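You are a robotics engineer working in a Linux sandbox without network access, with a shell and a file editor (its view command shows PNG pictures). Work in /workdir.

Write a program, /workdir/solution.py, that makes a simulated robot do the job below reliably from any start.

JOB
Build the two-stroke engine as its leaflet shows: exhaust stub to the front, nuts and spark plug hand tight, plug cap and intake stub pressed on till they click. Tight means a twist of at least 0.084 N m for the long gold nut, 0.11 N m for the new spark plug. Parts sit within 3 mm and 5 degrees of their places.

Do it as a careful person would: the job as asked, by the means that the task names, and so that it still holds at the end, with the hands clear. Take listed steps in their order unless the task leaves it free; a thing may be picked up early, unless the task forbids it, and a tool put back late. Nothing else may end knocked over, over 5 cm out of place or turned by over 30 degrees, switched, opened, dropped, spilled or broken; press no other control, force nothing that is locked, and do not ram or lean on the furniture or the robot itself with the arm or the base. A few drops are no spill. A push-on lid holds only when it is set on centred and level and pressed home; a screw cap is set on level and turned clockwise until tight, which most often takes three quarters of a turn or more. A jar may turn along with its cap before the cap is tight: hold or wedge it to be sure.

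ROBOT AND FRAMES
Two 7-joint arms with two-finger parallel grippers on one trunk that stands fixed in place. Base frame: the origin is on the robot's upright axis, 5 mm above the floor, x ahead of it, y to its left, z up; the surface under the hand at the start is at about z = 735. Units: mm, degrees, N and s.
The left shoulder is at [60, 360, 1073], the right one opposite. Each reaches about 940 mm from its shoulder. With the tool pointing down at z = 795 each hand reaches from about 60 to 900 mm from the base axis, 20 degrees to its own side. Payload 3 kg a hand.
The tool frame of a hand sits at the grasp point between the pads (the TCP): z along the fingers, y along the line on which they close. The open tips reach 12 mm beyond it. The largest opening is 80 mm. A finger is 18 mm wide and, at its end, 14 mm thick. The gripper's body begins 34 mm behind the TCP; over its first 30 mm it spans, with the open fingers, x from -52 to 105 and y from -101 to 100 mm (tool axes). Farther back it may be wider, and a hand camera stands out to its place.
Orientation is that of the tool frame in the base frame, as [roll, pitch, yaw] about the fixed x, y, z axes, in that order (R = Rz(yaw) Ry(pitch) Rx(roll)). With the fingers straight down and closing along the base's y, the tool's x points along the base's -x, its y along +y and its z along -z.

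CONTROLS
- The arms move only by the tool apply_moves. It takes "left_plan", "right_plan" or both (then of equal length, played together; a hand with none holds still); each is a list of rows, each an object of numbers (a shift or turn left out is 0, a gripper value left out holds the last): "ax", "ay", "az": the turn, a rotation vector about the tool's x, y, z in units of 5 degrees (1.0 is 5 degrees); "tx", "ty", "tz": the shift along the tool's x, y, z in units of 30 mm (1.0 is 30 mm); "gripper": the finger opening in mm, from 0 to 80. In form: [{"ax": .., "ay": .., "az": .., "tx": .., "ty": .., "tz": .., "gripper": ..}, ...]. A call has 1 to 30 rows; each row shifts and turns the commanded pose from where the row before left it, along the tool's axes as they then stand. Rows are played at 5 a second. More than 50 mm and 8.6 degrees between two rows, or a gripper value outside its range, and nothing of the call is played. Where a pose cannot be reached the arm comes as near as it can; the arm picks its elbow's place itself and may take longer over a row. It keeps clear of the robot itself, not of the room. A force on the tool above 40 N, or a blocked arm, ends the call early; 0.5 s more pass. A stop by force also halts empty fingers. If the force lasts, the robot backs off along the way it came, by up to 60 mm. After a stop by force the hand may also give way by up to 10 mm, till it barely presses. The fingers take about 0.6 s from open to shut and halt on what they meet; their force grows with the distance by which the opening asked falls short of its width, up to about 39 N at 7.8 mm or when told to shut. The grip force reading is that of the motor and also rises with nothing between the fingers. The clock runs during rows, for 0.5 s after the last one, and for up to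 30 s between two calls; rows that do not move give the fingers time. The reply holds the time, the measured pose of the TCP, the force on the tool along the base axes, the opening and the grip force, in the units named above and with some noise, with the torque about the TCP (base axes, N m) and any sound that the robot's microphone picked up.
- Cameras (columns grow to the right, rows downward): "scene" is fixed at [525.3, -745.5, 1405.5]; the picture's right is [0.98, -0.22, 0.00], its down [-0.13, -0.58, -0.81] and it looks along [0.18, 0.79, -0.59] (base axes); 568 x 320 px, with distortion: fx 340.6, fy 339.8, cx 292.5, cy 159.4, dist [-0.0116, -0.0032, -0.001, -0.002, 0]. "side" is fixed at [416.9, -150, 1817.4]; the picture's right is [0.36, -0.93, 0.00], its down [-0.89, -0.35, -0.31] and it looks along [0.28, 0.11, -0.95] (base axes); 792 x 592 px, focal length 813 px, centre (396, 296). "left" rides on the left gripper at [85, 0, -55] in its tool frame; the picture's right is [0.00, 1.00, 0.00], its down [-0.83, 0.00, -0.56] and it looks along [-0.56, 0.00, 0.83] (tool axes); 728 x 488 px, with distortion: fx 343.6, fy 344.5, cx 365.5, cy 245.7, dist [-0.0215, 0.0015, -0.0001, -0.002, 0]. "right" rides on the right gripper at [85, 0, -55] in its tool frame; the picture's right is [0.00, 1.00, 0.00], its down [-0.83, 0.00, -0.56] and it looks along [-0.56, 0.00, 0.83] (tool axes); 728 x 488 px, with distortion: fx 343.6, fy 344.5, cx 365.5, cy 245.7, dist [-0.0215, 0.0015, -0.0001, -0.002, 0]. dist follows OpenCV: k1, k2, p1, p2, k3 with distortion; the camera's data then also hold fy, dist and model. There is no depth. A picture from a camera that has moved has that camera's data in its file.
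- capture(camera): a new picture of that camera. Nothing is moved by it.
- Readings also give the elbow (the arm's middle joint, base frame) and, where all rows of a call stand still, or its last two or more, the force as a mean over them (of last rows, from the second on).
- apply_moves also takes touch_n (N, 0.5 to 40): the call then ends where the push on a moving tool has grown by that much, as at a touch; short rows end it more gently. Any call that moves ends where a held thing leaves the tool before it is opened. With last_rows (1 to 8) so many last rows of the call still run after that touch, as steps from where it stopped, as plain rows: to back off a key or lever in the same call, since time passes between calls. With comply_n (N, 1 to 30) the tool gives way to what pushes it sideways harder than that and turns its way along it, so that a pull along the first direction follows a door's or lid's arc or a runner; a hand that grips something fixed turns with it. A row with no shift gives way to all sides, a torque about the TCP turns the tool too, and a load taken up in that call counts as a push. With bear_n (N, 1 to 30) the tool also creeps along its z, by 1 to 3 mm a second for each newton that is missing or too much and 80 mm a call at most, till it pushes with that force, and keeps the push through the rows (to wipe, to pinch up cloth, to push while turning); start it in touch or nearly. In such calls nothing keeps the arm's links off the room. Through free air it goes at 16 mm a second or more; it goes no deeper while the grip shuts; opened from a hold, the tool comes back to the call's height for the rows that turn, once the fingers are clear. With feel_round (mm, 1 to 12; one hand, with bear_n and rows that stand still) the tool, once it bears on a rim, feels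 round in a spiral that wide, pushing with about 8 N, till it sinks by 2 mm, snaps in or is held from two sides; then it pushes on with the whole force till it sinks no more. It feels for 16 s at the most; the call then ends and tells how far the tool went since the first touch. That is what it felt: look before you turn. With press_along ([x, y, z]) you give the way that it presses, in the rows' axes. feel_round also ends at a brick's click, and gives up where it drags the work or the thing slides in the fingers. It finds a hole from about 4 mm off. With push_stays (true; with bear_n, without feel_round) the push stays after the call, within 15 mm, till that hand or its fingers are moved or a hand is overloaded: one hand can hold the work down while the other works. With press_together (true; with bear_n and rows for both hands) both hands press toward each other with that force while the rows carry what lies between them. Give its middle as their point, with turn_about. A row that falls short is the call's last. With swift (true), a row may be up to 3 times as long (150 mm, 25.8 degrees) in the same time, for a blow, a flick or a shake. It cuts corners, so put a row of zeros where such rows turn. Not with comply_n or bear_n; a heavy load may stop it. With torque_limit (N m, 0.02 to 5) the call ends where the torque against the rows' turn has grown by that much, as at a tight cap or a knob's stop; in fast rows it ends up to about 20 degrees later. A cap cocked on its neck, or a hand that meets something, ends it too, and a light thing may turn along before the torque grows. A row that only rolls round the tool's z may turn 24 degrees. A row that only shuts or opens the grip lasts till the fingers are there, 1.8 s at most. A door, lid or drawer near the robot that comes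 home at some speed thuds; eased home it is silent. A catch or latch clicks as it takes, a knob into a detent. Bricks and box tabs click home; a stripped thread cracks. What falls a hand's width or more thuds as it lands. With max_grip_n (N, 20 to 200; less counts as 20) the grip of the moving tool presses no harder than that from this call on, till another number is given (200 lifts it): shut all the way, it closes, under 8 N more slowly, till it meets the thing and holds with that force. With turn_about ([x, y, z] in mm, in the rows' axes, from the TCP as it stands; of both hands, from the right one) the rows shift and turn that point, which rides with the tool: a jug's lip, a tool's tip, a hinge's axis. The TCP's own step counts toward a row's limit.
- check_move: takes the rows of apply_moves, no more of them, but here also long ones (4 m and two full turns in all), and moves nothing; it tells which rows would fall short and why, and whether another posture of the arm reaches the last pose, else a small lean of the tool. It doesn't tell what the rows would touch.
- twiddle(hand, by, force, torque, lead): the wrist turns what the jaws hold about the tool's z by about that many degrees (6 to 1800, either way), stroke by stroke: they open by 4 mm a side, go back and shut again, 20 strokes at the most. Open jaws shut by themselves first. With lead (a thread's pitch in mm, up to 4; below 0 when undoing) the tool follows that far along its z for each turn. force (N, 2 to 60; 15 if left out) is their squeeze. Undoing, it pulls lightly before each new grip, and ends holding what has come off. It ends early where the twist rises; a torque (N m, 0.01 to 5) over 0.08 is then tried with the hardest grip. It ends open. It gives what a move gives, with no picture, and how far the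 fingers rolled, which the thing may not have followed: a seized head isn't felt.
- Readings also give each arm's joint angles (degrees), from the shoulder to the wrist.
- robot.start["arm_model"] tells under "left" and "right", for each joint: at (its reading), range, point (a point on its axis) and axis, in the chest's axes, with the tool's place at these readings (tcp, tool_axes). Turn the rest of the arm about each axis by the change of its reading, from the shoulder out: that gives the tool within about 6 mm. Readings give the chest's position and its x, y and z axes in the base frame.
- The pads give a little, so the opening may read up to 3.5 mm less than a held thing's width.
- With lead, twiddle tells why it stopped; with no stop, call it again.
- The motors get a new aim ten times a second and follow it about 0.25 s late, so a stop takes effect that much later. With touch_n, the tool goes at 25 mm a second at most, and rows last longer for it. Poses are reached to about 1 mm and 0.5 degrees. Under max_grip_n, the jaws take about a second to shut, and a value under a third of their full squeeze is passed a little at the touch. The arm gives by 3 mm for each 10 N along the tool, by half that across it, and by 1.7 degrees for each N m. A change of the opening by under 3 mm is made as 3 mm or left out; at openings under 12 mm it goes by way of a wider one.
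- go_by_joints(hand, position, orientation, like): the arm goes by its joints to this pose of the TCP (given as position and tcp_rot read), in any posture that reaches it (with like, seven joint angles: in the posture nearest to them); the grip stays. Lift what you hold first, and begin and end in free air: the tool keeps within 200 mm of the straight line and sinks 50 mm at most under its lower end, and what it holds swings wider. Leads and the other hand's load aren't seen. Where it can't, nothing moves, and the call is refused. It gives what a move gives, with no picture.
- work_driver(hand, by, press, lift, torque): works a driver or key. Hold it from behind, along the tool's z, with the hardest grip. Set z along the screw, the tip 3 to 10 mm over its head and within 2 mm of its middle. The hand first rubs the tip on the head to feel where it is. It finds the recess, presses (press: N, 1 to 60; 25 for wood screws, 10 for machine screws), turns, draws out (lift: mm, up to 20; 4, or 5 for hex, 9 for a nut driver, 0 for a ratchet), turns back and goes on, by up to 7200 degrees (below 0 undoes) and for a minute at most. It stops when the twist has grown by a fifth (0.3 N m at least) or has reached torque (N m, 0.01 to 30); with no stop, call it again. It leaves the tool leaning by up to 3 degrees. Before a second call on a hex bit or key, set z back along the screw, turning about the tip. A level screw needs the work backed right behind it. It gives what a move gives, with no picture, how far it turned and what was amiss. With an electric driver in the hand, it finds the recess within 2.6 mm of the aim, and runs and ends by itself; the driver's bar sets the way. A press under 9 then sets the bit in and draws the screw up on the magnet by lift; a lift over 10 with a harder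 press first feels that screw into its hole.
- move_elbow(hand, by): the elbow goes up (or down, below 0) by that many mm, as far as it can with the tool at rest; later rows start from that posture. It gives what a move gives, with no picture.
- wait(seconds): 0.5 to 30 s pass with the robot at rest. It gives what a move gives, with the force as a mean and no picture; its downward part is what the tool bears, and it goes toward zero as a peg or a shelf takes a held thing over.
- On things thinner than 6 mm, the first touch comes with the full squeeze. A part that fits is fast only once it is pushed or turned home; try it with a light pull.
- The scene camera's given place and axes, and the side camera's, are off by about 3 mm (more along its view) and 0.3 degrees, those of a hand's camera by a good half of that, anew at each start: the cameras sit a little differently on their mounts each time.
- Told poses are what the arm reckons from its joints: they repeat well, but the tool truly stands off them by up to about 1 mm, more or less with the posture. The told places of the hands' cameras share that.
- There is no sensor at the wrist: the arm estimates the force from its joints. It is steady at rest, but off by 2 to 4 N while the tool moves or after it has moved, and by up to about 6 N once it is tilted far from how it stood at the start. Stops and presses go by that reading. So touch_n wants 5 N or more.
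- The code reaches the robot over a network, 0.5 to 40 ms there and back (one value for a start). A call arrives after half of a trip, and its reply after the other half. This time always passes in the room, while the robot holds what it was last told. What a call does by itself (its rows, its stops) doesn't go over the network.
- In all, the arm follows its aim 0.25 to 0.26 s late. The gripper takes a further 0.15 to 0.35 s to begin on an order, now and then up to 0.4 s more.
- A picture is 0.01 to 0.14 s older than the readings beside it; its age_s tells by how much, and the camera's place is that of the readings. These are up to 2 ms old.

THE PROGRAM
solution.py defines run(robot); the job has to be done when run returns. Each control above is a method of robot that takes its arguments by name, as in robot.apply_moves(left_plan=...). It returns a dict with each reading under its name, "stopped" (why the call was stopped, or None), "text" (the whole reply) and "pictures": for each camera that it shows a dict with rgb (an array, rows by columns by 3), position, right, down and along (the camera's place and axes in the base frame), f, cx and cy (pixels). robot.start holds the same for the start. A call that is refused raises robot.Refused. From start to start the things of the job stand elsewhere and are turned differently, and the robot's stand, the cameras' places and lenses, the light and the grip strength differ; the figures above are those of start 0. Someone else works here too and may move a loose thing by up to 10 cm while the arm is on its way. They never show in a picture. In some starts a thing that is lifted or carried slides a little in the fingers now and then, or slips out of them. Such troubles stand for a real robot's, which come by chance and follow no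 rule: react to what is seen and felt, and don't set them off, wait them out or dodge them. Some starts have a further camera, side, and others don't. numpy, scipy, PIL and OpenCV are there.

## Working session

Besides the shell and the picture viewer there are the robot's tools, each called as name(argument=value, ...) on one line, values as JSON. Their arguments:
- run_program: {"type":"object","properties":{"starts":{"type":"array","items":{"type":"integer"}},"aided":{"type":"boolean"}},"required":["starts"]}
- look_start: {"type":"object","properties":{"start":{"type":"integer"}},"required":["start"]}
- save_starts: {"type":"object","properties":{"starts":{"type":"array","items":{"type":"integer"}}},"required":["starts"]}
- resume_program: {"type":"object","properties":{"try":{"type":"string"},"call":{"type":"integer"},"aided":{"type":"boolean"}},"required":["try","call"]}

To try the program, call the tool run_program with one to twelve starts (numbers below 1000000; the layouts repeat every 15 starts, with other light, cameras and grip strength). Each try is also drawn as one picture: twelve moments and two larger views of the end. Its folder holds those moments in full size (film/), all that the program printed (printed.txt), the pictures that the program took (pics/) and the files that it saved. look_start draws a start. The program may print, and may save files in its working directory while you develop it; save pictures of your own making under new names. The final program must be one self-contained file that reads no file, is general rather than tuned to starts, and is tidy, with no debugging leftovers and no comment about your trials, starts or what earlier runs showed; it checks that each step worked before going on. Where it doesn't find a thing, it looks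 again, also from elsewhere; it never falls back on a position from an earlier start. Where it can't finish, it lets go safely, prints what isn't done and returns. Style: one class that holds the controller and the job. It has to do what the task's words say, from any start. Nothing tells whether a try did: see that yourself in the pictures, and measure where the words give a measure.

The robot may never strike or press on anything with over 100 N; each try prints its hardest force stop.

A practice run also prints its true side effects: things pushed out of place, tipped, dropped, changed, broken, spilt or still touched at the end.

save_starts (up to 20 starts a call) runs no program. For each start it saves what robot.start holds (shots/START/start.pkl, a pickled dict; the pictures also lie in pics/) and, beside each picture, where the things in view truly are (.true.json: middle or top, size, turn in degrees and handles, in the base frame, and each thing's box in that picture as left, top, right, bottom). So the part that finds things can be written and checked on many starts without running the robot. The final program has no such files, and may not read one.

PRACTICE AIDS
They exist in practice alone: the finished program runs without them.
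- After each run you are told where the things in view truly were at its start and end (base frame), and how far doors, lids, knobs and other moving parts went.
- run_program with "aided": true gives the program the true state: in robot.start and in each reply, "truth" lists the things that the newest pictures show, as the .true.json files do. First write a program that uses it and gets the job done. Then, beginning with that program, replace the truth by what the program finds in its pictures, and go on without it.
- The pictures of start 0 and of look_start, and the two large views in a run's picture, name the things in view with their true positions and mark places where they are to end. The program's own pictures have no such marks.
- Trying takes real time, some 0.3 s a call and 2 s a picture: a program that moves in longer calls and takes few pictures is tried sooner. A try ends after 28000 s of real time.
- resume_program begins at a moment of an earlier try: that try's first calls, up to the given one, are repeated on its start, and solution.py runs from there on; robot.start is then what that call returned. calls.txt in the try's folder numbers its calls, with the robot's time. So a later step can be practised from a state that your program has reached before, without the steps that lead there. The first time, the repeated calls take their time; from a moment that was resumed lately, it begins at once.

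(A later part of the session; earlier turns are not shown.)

```bash
cd /workdir && cat src/70_handle.py src/80_job.py
```

```text
    # ---- taking and setting down

    def lose(self, name, place, reason):
        self.things.pop(name, None)
        self.stages.pop(name, None)
        self.missing[name], self.held = place, None
        raise Setback(reason)

    def doubt(self, name, reason):
        """Give up a try at a part, and seek it anew if the last pictures hardly showed it."""
        if name not in self.fitted and self.things[name].score < FOUND:
            self.lose(name, self.things[name].frame[:3, 3], reason)
        raise Setback(reason)

    def drift(self, name, view):
        """The small move from where a fixed thing is known to be to where it is by a hand's picture."""
        known = self.things[name]
        seen = guess(known.model, known.frame, [1, 1, 0.5, 0.005, 0.005, 0.3], known.names)
        fit([seen], [view], (4, 2))
        return seen.frame @ inverse(known.frame)

    def follow(self, name, views, reaches):
        """Refit a resting part to close views. It counts as missing if the last view should show it but does not."""
        known = self.things[name]
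        if name in self.fitted:
            return self.drift("crankcase", views[-1]) @ known.frame
        slack = 0.7, ASLANT if known.slack[3] == ASLANT else LEVEL
        last = self.match(name, known.frame, views[-1:], reaches, *slack)
        if last.seen > len(known.model.points) / 4:
            if last.score < PRESENT and oddness_in(views[-1:], name)(carry(last.frame, last.model.skin)).mean() < 0.3:
                self.lose(name, known.frame[:3, 3], "it was no longer at its place")
            self.register(name, self.match(name, known.frame, views, reaches, *slack))
        return self.things[name].frame

    def approach(self, name, way):
        """Bring the open fingers round a part, watching it on the way down. Gives the last picture."""
        hand, views, target, opening = way.hand, [], way.like @ way.tool, way.grip.opening
        self.things[name].frame, self.hand = way.like, hand
        self.make_way_for(hand)
        height = max(70, self.lift_needed(self.terrain(), hand, target, [opening], ROOMY, way.swivel) + 8)
        if not self.travel(hand, raised(target, height), gap=opening, descent=height, swivel=way.swivel):
            raise Setback("the hand was stopped on its way")
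        terrain = self.terrain(but=name)
        for height, reaches in ((height, (10, 6, 3, 2)), (25, (10, 6, 3, 2)), (2 * way.low, (4, 2)))[not way.cramped:]:
            views.append(self.look(hand))
            target = self.follow(name, views, reaches) @ way.tool
            planned, needed = self.lift_needed(terrain, hand, np.array([way.like @ way.tool, target]),
                                               [opening - 2], (0, -2, 0), way.swivel)
            if needed > max(planned, 0) + 3 and norm((target - way.like @ way.tool) * [40, 40, 40, 1]) > 1.5:
                self.doubt(name, "it was not quite where it had been seen")
            target = raised(target, height)
            self.settle(hand, target, speed=25 if easy(way) else 8, touch_n=7)
            if norm(self.tool(hand)[:3, 3] - target[:3, 3]) > 3 or self.arm_touches():
                self.shunned.append(way.like @ way.tool)
                self.doubt(name, "the hand could not get at it")
        if way.low:     # a flat part is taken with the fingertips resting on what it lies on
            self.move(hand, raised(self.aim[hand], -4.3), speed=5, touch_n=12)
        views.append(self.look(hand))
        self.follow(name, views, (4, 2))
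        return views[-1]

    def take(self, name, way):
        """Close the fingers on a part, note how it lies between them, and lift it."""
        hand, grip, part = way.hand, way.grip, kind_of(name)
        view = self.approach(name, way)
        thing = self.things[name]
        if thing.score < PRESENT and name != self.sought:
            self.lose(name, thing.frame[:3, 3], "it did not lie as it was thought to")
        if part.face:
            self.colours[name] = colour_of(view, thing.frame, part.face, name)
        self.shunned.append(view.tool)      # till the grip has proved itself
        self.set_gap(hand, 0, max_grip_n=part.squeeze)
        least, most = (-5, grip.opening) if grip.risk == BLIND else part.gaps
        if not least < self.gap(hand) - grip.width < most:
            self.set_gap(hand, min(80, max(grip.opening, self.gap(hand) + 4)))
            self.lose(name, thing.frame[:3, 3], "the fingers did not close on it")
        off = inverse(view.tool @ PAD_SPOT) @ thing.frame @ grip.taking @ PAD_SPOT
        frame = PAD_SPOT @ twist(off[:3, 3] * [1, 0, 1], rotvec(off) * [0, 1, 0]) @ inverse(grip.frame @ PAD_SPOT)
        self.register(name, guess(part.model, frame, np.ones(6), held=True, axes=inverse(frame) @ plumb_in(view.tool)))
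        self.held, self.width, self.sought = name, max(grip.width, self.gap(hand)), None
        self.rise(32, speed=50)
        self.check_hold()
        self.shunned.pop()

    def rise(self, least, speed=80):
        """Lift the working hand straight up, out of all tight places."""
        aim, gap = self.aim[self.hand], self.gap(self.hand)
        lift = self.lift_needed(self.terrain(), self.hand, aim, [gap], ROOMY) + 10
        self.move(self.hand, raised(aim, max(lift, least)), speed=speed, rest=1)

    def load(self):
        """The held part, if it is still held."""
        if "left the tool" in self.reading["text"]:
            self.move(self.hand, rest=10)
        if self.gap(self.hand) < max(0.4 * self.width, self.width - 22):
            self.lose(self.held, self.tool(self.hand)[:3, 3], "it slipped out of the fingers")
        return self.things[self.held]

    def check_hold(self):
        """See whether the held part has sunk or swung between the pads. Gives the picture."""
        known, view, part = self.load(), self.look(self.hand), kind_of(self.held)
        now, before = plumb_in(view.tool), known.frame @ known.axes
        gasket = part.grips is GASKET_GRIPS     # the closing pads may tip it or turn it

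        def trial(plumb, sink, swing, roll, spin, slack):
            frame = plumb @ twist((0, 0, sink), (roll, swing, 0)) @ inverse(plumb) @ known.frame @ pose(yaw=spin)
            thing = guess(known.model, frame, slack, known.names, held=True, axes=inverse(frame) @ plumb)
            fit([thing], [view], (10, 6, 3, 2) if gasket else (5, 3, 2))
            change = inverse(plumb) @ thing.frame @ inverse(known.frame @ pose(yaw=spin)) @ plumb
            pinched = (np.abs(carry(thing.frame, known.model.skin)[:, ::2]) < (PAD_HALF + 3, TIP + 1)).all(1).any()
            thing.merit = (pinched * thing.score * thing.seen / (thing.seen + 10)
                           - min(0.1, (rotvec(change)[1] / 60) ** 2) - (change[0, 3] / slack[0] / 16) ** 2)
            return thing

        shares = np.linspace(0, 1, 1 + round(angle_between(now[:3, 2], before[:3, 2]) / 25))
        plumbs, rolls = [between(now, before, share) for share in shares], (0, -7, 7) if gasket else (0,)
        spins = (0, 20, 40) if part.lead else range(-45, 46, 15) if part.model is REED and self.width > 44 else (0,)
        best = trial(now, 0, 0, 0, 0, [0.02, 1, 0.02, 0.05, 0.05, 0.2])
        for enough, sinks, swings, aside in ((0.7, range(-8 if gasket else -2, 11, 2), range(-10, 11, 5), 0.1),
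                                             (0.55, range(-9, 25, 3), range(-48, 49, 8), 1.0)):
            if best.merit < enough:
                slid = max((trial(*start, [max(aside, 0.5 * gasket), 0.5, 1, 0.5, 2, 1])
                            for start in product(plumbs, sinks, swings, rolls, spins)), key=lambda thing: thing.merit)
                best = slid if slid.merit > max(PRESENT, best.merit + 0.12) else best
        self.register(self.held, best)
        return view

    def centre(self, frame):
        """Bring the held part to a frame in small steps, till it is well centred. Tells whether nothing stopped it."""
        target = frame @ inverse(self.load().frame)
        self.settle(self.hand, raised(target, 2), speed=40)
        for attempt in range(7):
            miss = target[:3, 3] - self.tool(self.hand)[:3, 3]
            if self.reading["stopped"] or (attempt and norm(miss[:2]) < 0.3 + 0.05 * attempt):
                break
            self.move(self.hand, shifted(self.aim[self.hand], miss * [0.7, 0.7, 1]), speed=15)
        return not self.reading["stopped"]

    def line_up(self, goal):
        """Hold the part just over its goal, going by pictures that show both. Gives the chosen setting, or None."""
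        for _ in range(4):
            held = self.load()
            setting = self.best_setting(self.terrain(), self.hand, goal, inverse(held.frame), self.width)
            if not np.isfinite(setting.cost) or (kind_of(self.held).grips is GASKET_GRIPS and held.score < PRESENT):
                break
            arrived = self.travel(self.hand, raised(setting.frame, setting.mouth + 16) @ inverse(held.frame), load=held,
                                  descent=setting.mouth + 16 - setting.drop)
            view = self.check_hold()
            if not arrived or norm(rotvec(inverse(held.frame) @ self.load().frame)) > 3:
                continue
            if goal.base:
                setting.frame = self.drift(goal.base, view) @ setting.frame
            for _ in range(3):
                before = carry(self.load().frame, held.model.skin)
                free = self.centre(raised(setting.frame, setting.mouth + 4))
                self.check_hold()
                if not free:
                    return None
                if norm(carry(self.load().frame, held.model.skin) - before, axis=1).max() < 0.8:
                    break
            return setting
        return None

    def height_over(self, frame):
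        return (self.tool(self.hand) @ self.load().frame)[2, 3] - frame[2, 3]

    def bear(self, force, *targets, **options):
        """Push straight down with a force, while the tool goes through the targets."""
        down = -self.tool(self.hand)[2, :3]
        self.move(self.hand, *targets, rest=5, bear_n=force, press_along=down.tolist(), **options)

    def lower(self, frame, heights, enough):
        """Lower the held part by stages, feeling for the way in where it catches. Tells whether it got low enough."""
        for speed, height in zip((10, max(8, 20 * self.aim[self.hand][2, 2] ** 2)), heights):
            while (start := self.height_over(frame)) > height + 1:
                if self.move(self.hand, raised(self.aim[self.hand], height - start), speed=speed, touch_n=6):
                    break
                if (caught := self.height_over(frame)) > enough:
                    self.bear(9, feel_round=3)
                if norm((self.tool(self.hand) @ self.load().frame - frame)[:2, 3]) > 6:
                    return False
                if self.height_over(frame) > caught - 1.5:
                    return self.height_over(frame) < enough
        return self.height_over(frame) < enough

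    def press_home(self):
        """Push the held part on. Tells whether it clicked."""
        self.sounds = set()
        self.bear(30)
        if not self.sounds & CLICKS:
            self.move(self.hand, raised(self.aim[self.hand], -35), speed=12)
        return bool(self.sounds & CLICKS)

    def put(self, goal):
        """Set the held part down at a goal and leave it. Tells whether that worked; if not, it is still held."""
        part = kind_of(self.held)
        for _ in range(3):
            if not (setting := self.line_up(goal)):
                break
            last = setting.drop if setting.drop > (2 if part.slides_down else max(part.drop, 4)) else -3.0
            enough = goal.drop + 6 if part.slides_down else 6 if part.pressed or part.lead else setting.drop + 3
            enough = max(2.0, min(goal.depth - 2.2, enough)) if goal.base else 8.0
            if self.lower(setting.frame, (max(goal.depth - 7, last), last), max(enough, last + 1.5)):
                if not (goal.base and part.pressed) or self.press_home():
                    self.leave(setting.frame)
                    return True
            self.aim[self.hand] = self.tool(self.hand)
            self.rise(setting.mouth + 16 - self.height_over(setting.frame), speed=40)
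            self.check_hold()
        return False

    def leave(self, frame):
        """Let go of the held part, which is to come to rest at a frame, and rise from it."""
        name, model = self.held, kind_of(self.held).model
        self.set_gap(self.hand, self.width + 8)
        self.register(name, guess(model, frame, np.ones(6)))
        self.held = None
        if model is BARREL and frame[2, 2] < 0.9:
            self.move(self.hand, self.aim[self.hand] @ pose(z=-70), speed=30)
            self.lose(name, frame[:3, 3], "it had to be turned over")
        self.rise(35)

    def set_aside(self):
        """Put the held part down on a free spot, however it is held."""
        held, tool = self.load(), self.tool(self.hand)
        points, spots = carry(tool @ held.frame, held.model.skin), self.free_spots(self.held, turns(30), 0).frames
        tools = spots @ shifted(tool, -np.append(points.mean(0)[:2], points[:, 2].min()))
        cost, excess = self.effort(self.hand, self.posture(self.hand, tools), UTMOST)
        cost += 5 * excess + np.maximum(0, self.lift_needed(self.terrain(), self.hand, tools, [self.width + 8], ROOMY))
        self.travel(self.hand, raised(tools[cost.argmin()], 40), load=held)
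        self.move(self.hand, raised(self.aim[self.hand], -60), speed=20, touch_n=6)
        self.leave(self.tool(self.hand) @ held.frame)

    # ---- the job

    def on_guide(self, name, views):
        """The best fit of a part on its seat, with its height over that seat."""
        part, goal = kind_of(name), self.seat_of(name)
        spin = 0.01 if part.period == ROUND else 10 if part.lead else 1
        fits = [guess(part.model, raised(frame, height), [0.5, 0.5, 3, 1, 1, spin], (name,))
                for frame in goal.frames[:4 if part.lead else 1]
                for height in np.arange(-part.thread, np.clip(part.drop, 2.5, 9), 2.0)]
        for thing in fits:
            fit([thing], views, (4, 3, 2))
        best = max(fits, key=lambda thing: thing.score)
        best.height = best.frame[2, 3] - goal.frames[0][2, 3]
        return best

    def ring_shows(self, name, views):
        """Whether a ring shows on its studs: a gasket by its hue, a washer by being darker than the head."""
        part, seat = kind_of(name), self.seat_of(name).frames[0]
        colours = np.array([[colour_of(view, raised(seat, height), part.face, name) for view in views]
                            for height in range(0, part.drop // 2, 8)])
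        if part.model is not WASHER:
            return (np.ptp(colours - self.colours[name], axis=-1) < 0.35).any()
        bare = [colour_of(view, raised(self.things["head"].frame, 23.7), 10.5, name) for view in views]
        return np.nansum(bare - colours[0] - 0.45) > 0

    def confirm(self, name):
        """Make sure by pictures that a part is on its seat. Gives its height over the seat."""
        part, seat = kind_of(name), self.seat_of(name).frames[0]
        felt = part.pressed or part.model is DOWEL      # a click or the fingers bear these out as well
        for again in (False, True):
            views = self.look_at(carry(seat, part.model.middle), 170, 2, but=name) if again else [self.look(self.hand)]
            least = LIKELY if again and felt else FOUND
            if not part.face and (thing := self.on_guide(name, views)).score > least and thing.seen > 24:
                if part.lead or thing.height <= 2.5:
                    height = seat[2, 3] + thing.height * bool(part.lead)
                    thing.frame = pose(*thing.frame[:2, 3], height, yaw_of(thing.frame))
                self.register(name, thing)
                return thing.height
            if part.face and views and self.ring_shows(name, views):
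                self.register(name, guess(part.model, seat, np.ones(6)))
                return 0.0
        return self.lose(name, seat[:3, 3], "it is not on its seat")

    def bring(self, name, seat=None):
        """Carry a part to its seat, or else to a better place on the bench. Tells whether it is on the seat."""
        way = self.next_way(name, seat, self.terrain(but=name))
        for other in self.in_the_way(name) if seat and not easy(way) else ():
            if not easy(way):
                self.persist(self.fetch, other, tries=3)
                way = self.next_way(name, seat, self.terrain(but=name))
        goals = list(enumerate([seat] + self.way_stations(name)))[way.detour:] if way else []
        if not (way := way or self.last_resort(name)):
            raise Setback("no hand can get at it")
        self.take(name, way)
        for stage, goal in goals:
            if self.put(goal):
                self.stages[name] = stage or np.inf
                return goal is seat
        self.set_aside()
        self.lose(name, self.tool(self.hand)[:3, 3], "it had to be put aside")

    def place(self, name):
        """Get a part onto its seat."""
        part, seat = kind_of(name), self.seat_of(name)
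        if name in self.missing:
            fell_at = self.missing[name]
            if not part.pressed and fell_at is not None and norm((fell_at - seat.frames[0][:3, 3])[:2]) < 45:
                with suppress(Setback):
                    if self.confirm(name) < 2.5 or part.slides_down:
                        return
        if name in self.missing:
            self.search(name)
        if not any(self.bring(name, seat) for _ in range(5)):
            raise Setback("it could not be brought to its seat")
        if self.confirm(name) > 2.5 and not (part.slides_down or part.pressed):
            raise Setback("it does not sit right")

    def work_in(self, name):
        """Feel for a dowel that has slid down its stud, and work it to the bottom of its hole."""
        seat = self.things[name].frame = self.seat_of(name).frames[0]
        way = self.plan(name, seat) or min(self.cramped_ways(name, seat, self.terrain(name)), key=cost_of, default=None)
        if not way:
            return
        way.tool = inverse(way.like) @ raised(way.like @ way.tool, 3.5)
        self.approach(name, way)
        self.set_gap(way.hand, 0, max_grip_n=200)
        if self.gap(way.hand) > way.grip.width - 3:
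            spiral = [carry(pose(yaw=45 * i), (1.6 * np.sin(i * np.pi / 24), 0, 0)) for i in range(25)]
            self.bear(12, *shifted(self.aim[way.hand], spiral))
        else:
            self.fitted.remove(name)
            self.missing[name] = self.things.pop(name).frame[:3, 3]
        self.set_gap(way.hand, way.grip.opening)
        self.rise(35)

    def twiddle(self, name, by, torque):
        """Turn a nut or the plug by at most so many degrees. Tells whether it got as tight as the torque."""
        while by > 30:
            reply = self.call("twiddle", hand=self.hand, by=min(by, 1800), lead=kind_of(name).lead, torque=torque)
            self.aim[self.hand] = self.tool(self.hand)
            if "rose to the torque" in reply["text"]:
                return True
            rolled = re.search(r"fingers rolled: ([\d.]+)", reply["text"])
            by -= max(float(rolled[1]) if rolled else 0, 360)
        return False

    def screw_down(self, name):
        """Turn a nut or the plug that stands on its thread till it is tight."""
        if name in self.missing:
            self.place(name)
        part, frame = kind_of(name), self.things[name].frame
        if not (way := self.plan(name, frame, grips=part.grips[:1])):
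            raise Setback("no hand can turn it")
        self.hand = way.hand
        self.make_way_for(way.hand)
        self.travel(way.hand, raised(way.like @ way.tool, 30), gap=way.grip.opening)
        seen = self.on_guide(name, [self.look(way.hand)])
        self.settle(way.hand, shifted(way.like @ way.tool, (seen.frame - frame)[:3, 3]), touch_n=7)
        snug = self.twiddle(name, 360 * float(max(seen.height + part.thread, 0) + 3) / part.lead, SNUG)
        if snug:
            self.twiddle(name, 90, HAND_TIGHT)
        self.rise(35)
        if self.confirm(name) > 1.8 - part.thread or not snug:
            raise Setback("it is not tight")

    def clear_the_engine(self):
        """Fetch out the parts that would be out of reach once the engine stands taller."""
        tower = guess(TOWER, self.things["crankcase"].frame, np.ones(6))
        for name in list(SEATS)[list(SEATS).index("copper"):]:
            if name in self.things:
                if not self.plan(name, self.things[name].frame, terrain=self.terrain(name, [tower])):
                    with suppress(Setback):
                        self.persist(self.fetch, name, tries=3)

    def fetch(self, name):
        if name in self.missing:
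            self.search(name)
        self.bring(name)

    def persist(self, step, name, tries=9):
        """Try a step on a part till it works."""
        for tries_left in reversed(range(tries)):
            try:
                return step(name)
            except Setback as trouble:
                print(f"The {kind_of(name).label}: {trouble}.")
                if not tries_left:
                    raise

    def install(self, name):
        self.persist(self.place, name)
        if kind_of(name).lead:
            self.persist(self.screw_down, name, tries=4)
        self.fitted.append(name)
        if kind_of(name).model is DOWEL:
            with suppress(Setback):     # the barrel pushes in a dowel that the hands cannot
                self.persist(self.work_in, name, tries=3)
            if name in self.missing:
                self.persist(self.search, name, tries=2)
                self.install(name)

    def build(self):
        """Do the whole job, or as much of it as can be done, and end with the hands empty and clear."""
        self.read_start()
        try:
            self.survey()
            self.clear_the_engine()
            for name in SEATS:
                self.install(name)
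            print("The engine is built.")
        except Exception as trouble:    # whatever went wrong, the hands have to end empty and clear
            print(f"Stopped: {trouble}. Not fitted: {', '.join(name for name in SEATS if name not in self.fitted)}.")
        with suppress(Setback, self.robot.Refused):
            if self.held:
                self.set_aside()
        for hand in HANDS:
            with suppress(Setback, self.robot.Refused):
                self.park(hand)


def run(robot):
    EngineBuilder(robot).build()
```

```bash
cd /workdir && ls runs/044_start240 && cat dev/lg.sh && cut -c1-170 runs/044_start240/log.txt | head -120; cat dev/j1.py
```

```text
calls.txt
ck888.pkl
ck898.pkl
ck942.pkl
film
film.png
log.txt
pics
printed.txt
solution.py
#!/bin/bash
# lg.sh RUN START from to : log between checkpoints
sed -n "/CHECKPOINT $3/,/CHECKPOINT ${4:-zzz}/p" /workdir/runs/$1_start$2/log.txt | grep -v "^Mon\|^Tue\|max_grip_n" | sed -E "s/, 'press_along': \[[^]]*\]//; s/ +/ /g; s/\[ /[/g; s/ \]/]/g; s/apply_moves //; s/; the commanded pose is now the measured one//; s/stopped in row/row/; s/ \((left|right) hand\)//; s/'//g" | cut -c1-${W:-210}
CHECKPOINT reed call 888 clock 2275.2
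Tue Jan  5 01:42:00 2027
PLAN reed right c5 det0 tilt 24 grip 24 w36 yaw -150 turn -95 span 433 open 48 0s
 at [492.12  -6.14 744.79] yaw 40.18 tilt 0.01 score 0.36 n 595 
 LOSE #898 reed [492.12  -6.14 744.79] []
PRINT The reed valve: it did not lie as it was thought to.
CHECKPOINT search call 898 clock 2288.7
  #900 joints right [ 36.  23.  -1. 139. -23.  -6.  18.] [-1.  0.  0. -0. -4.  0.  3.]
  #901 joints right [ 38.  22.  -0. 140. -10.  -6.   8.] [-0.  0.  0.  0.  1. -0. -1.]
  #902 joints right [ 39.  22.   1. 140.   2.  -6.  -3.] [-1.  0.  0.  0. -2. -0.  2.]
 spot #911 reed [500.88   1.56 744.79] yaw 40.93 tilt 0.01 score 0.93 n 568
 TRUE []
PLAN reed right c2 det0 tilt 24 grip 24 w36 yaw -139 turn -29 span 429 open 48 0s
  #913 joints right [ 40.  22.   2. 138.  15.  -4. -14.] [-0.  0.  0.  0. -0. -0. -0.]
 at [500.82   1.49 744.89] yaw 40.79 tilt 0.06 score 0.91 n 573 
  #921 apply_moves right {'max_grip_n': 200} p[499.5, -0.1, 780.9] F[-0.9, 1.2, -0.4] gap 35.0/44.8 
 hold #924 [-12.7    0.24 -33.55] r[ 0.03 24.04  0.03] 0.93/162 firm 35.0
  #926 joints right [ 39.  24.   2. 138.   6.  -5.  -7.] [ 0.  0.  0. -0.  2. -0. -2.]
  #928 joints right [ -5.  42.  33.  96.   3.  42. -81.] [ 0.  0. -0. -0. -0.  0.  0.]
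  #929 joints right [  9.  38.  16.  96.  20.  44. -91.] [-1.  0.  1. -0. -1.  0.  1.]
  #930 joints right [ 24.  37.  -1.  95.  34.  47. -99.] [-0.  0.  0. -0. -1. -0.  0.]
 hold #932 [-12.64   0.31 -33.6 ] r[ 0.06 23.89  0.05] 0.95/162 firm 35.0
 hold #936 [-12.61   0.33 -33.62] r[ 0.1  23.81  0.06] 0.93/162 firm 35.0
 line_up ('[82.53  0.03 46.91] r[   0.    0. -180.]', 'drop 3.6')
  #938 apply_moves right {'touch_n': 6} p[685.0, -40.8, 829.2] F[-1.7, 1.3, -1.0] gap 35.0/45.3 stopped in row 7 (right hand): TOUCH
 lower True 6.6 [ 0.27 -0.03  1.67] r[-0.01 -0.28 -0.21]
 guide #942 h -0.4 [80.84  0.44 45.63] r[ 0.03  0.65 -0.07] 0.96/168
CHECKPOINT stub call 942 clock 2342.7
Tue Jan  5 01:43:20 2027
PLAN stub right c0 det0 tilt 24 grip 24 w26.2 yaw -168 turn -40 span 655 open 38 0s
  #945 joints right [ 23.  54. -17.  78.  28.  28. -19.] [-1. -0.  1.  0. -2. -1.  1.]
  #946 joints right [ 16.  53.  -8.  79.  15.  26. -12.] [ 0.  0. -1.  0.  1. -0. -1.]
  #947 joints right [ 9. 52.  0. 79.  3. 25. -5.] [ 0.  0.  0. -0. -0. -0.  0.]
 at [ 856.89 -227.2   753.99] yaw 12.05 tilt 0.01 score 0.63 n 732 
  #956 apply_moves right {'max_grip_n': 200} p[854.8, -227.5, 785.7] F[-0.6, 0.0, -1.2] gap 26.2/44.7 
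 hold #959 [-10.88   0.17 -29.73] r[-0.02 23.81  0.  ] 0.67/204 firm 26.2
  #962 joints right [  1.  40.  26.  96.  10.  42. -85.] [ 0. -0. -0.  0.  0. -0. -0.]
  #963 joints right [ 12.  38.  13.  95.  22.  44. -92.] [-1.  0.  1.  0. -1. -0.  1.]
  #964 joints right [ 24.  37.  -1.  95.  33.  47. -98.] [-0. -0.  0.  0.  0.  0.  0.]
 hold #966 [-10.87   0.16 -29.73] r[-0.03 23.78  0.01] 0.66/204 firm 26.2
 hold #969 [-10.87   0.14 -29.73] r[-0.04 23.76  0.01] 0.58/204 firm 26.2
 line_up ('[82.11  0.2  74.11] r[ -0.    -0.   179.88]', 'drop 0.0')
  #970 apply_moves right {'touch_n': 6} p[685.5, -40.5, 852.0] F[-0.9, 0.0, 0.2] gap 26.2/45.5 stopped in row 6 (right hand): TOUCH
 lower True 3.6 [-0.09 -0.53  1.51] r[-0.04 -0.04  0.08]
  #971 apply_moves right {'bear_n': 30, 'press_along': [0.4035452963523901, -8.326672684688674e-17, 0.914959667849825]} p[685.4, -40.6, 850.6] F[-13.0, -4.5, 29.1] gap 26
 guide #975 h 0.6 [82.86  0.78 74.75] r[-0.01  1.46 -0.07] 0.74/258
PRINT fitted 18

def wrapm(name, after):
    old = getattr(EngineBuilder, name)
    def new(s, *a, **k):
        t0 = time.process_time(); r = old(s, *a, **k); s.dt = time.process_time() - t0
        after(s, r, *a, **k); return r
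    setattr(Dev, name, new)
def rel(s, f): return fs(inverse(s.things['crankcase'].frame) @ f)
def ttilt(f): return f'{np.degrees(np.arccos(min(1,-f[2,2]))):.0f}'
def real_wrist(s, w):
    return f"turn err {SIDE[w.hand] * (s.reading[w.hand + '_joint angles'][6] + 45) - s.posture(w.hand, s.tool(w.hand), w.swivel).turn:.1f}"
def dway(s, r, n):
    f = r.like @ r.tool; a = s.posture(r.hand, f, r.swivel)
    return f'{r.hand} c{r.cost:.0f} det{getattr(r,"detour",9)} tilt {ttilt(f)} grip {ttilt(r.grip.frame)} w{r.grip.width} yaw {yaw_of(f):.0f} turn {a.turn:.0f} span {a.span:.0f} open {r.grip.opening:.0f}' + f' CRAMPED swivel {r.swivel:.0f}' * bool(r.cramped)
wrapm('next_way', lambda s, r, n, *a, **k: log('PLAN', n, r and dway(s, r, n), f'{s.dt:.0f}s'))
wrapm('last_resort', lambda s, r, n: log('PLAN', n, r and dway(s, r, n), 'LAST', f'{s.dt:.0f}s'))
wrapm('approach', lambda s, r, n, w: log(' at', show(s.things[n]), real_wrist(s, w) if w.cost > 8 else ''))
wrapm('check_hold', lambda s, r: log(f' hold #{s.ncall}', fs(DOWN @ s.load().frame), f'{s.load().score:.2f}/{s.load().seen}', 'firm' if s.load().slack[0] < .05 else 'LOOSE', s.gap(s.hand)))
wrapm('line_up', lambda s, r, *a: log(' line_up', r and (rel(s, r.frame), f'drop {r.drop:.1f}')))
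wrapm('lower', lambda s, r, f, hs, e: log(f' lower {r} {e:.1f}', fs(inverse(f) @ s.tool(s.hand) @ s.load().frame)))
wrapm('on_guide', lambda s, r, n, v, *a, **k: log(f' guide #{s.ncall} h {r.height:.1f}', rel(s, r.frame), f'{r.score:.2f}/{r.seen}'))
wrapm('ring_shows', lambda s, r, n, V: [log(f' ring #{s.ncall}', r, colour_of(v, s.seat_of(n).frames[0], kind_of(n).face, n), s.colours[n], colour_of(v, raised(s.things['head'].frame, 23.7), 10.5, n) if 'head' in s.fitted else '') for v in V])
wrapm('work_in', lambda s, r, n: log(' worked', [(round(c[2] - s.bench - 7.5, 1), t) for c, _, t in s.tr('dowel')]))
wrapm('spot', lambda s, r, n, *a, **k: True and log(f' spot #{s.ncall}', n, r.model is not None and show(r)))
wrapm('survey', lambda s, r: s.save('survey'))
_print = print
def print(*a, **k):
    _print(*a, **k)
    if 'file' not in k: log('PRINT', *a)
def _install(s, n):
    s.save(n); log(time.ctime())
    return EngineBuilder.install(s, n)
Dev.install = _install
def _lose(s, n, *a):
    log(f' LOSE #{s.ncall}', n, a[0], s.tr(kind_of(n).label.split()[-1])); EngineBuilder.lose(s, n, *a)
Dev.lose = _lose
def _search(s, n):
    s.nsearch = getattr(s, 'nsearch', 0)
    if s.nsearch >= 2: raise RuntimeError('search failed twice')
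    s.save('search')
    try: EngineBuilder.search(s, n)
    except Setback: s.nsearch += 1; raise
    finally: log(' TRUE', s.tr(kind_of(n).label.split()[-1]))
Dev.search = _search
def run(robot):
    s = Dev(robot)
    try:
        if RESUME:
            s.restore(RESUME)
            for n in list(SEATS)[len(s.fitted):UPTO]: s.install(n)
        else:
            s.read_start(); s.survey(); s.clear_the_engine()
            for n in ONLY or list(SEATS)[:UPTO]: s.install(n)
    except Exception as e: log(traceback.format_exc()); print('FAILED', repr(e))
    for h in HANDS: s.park(h)
    print('fitted', len(s.fitted))
```

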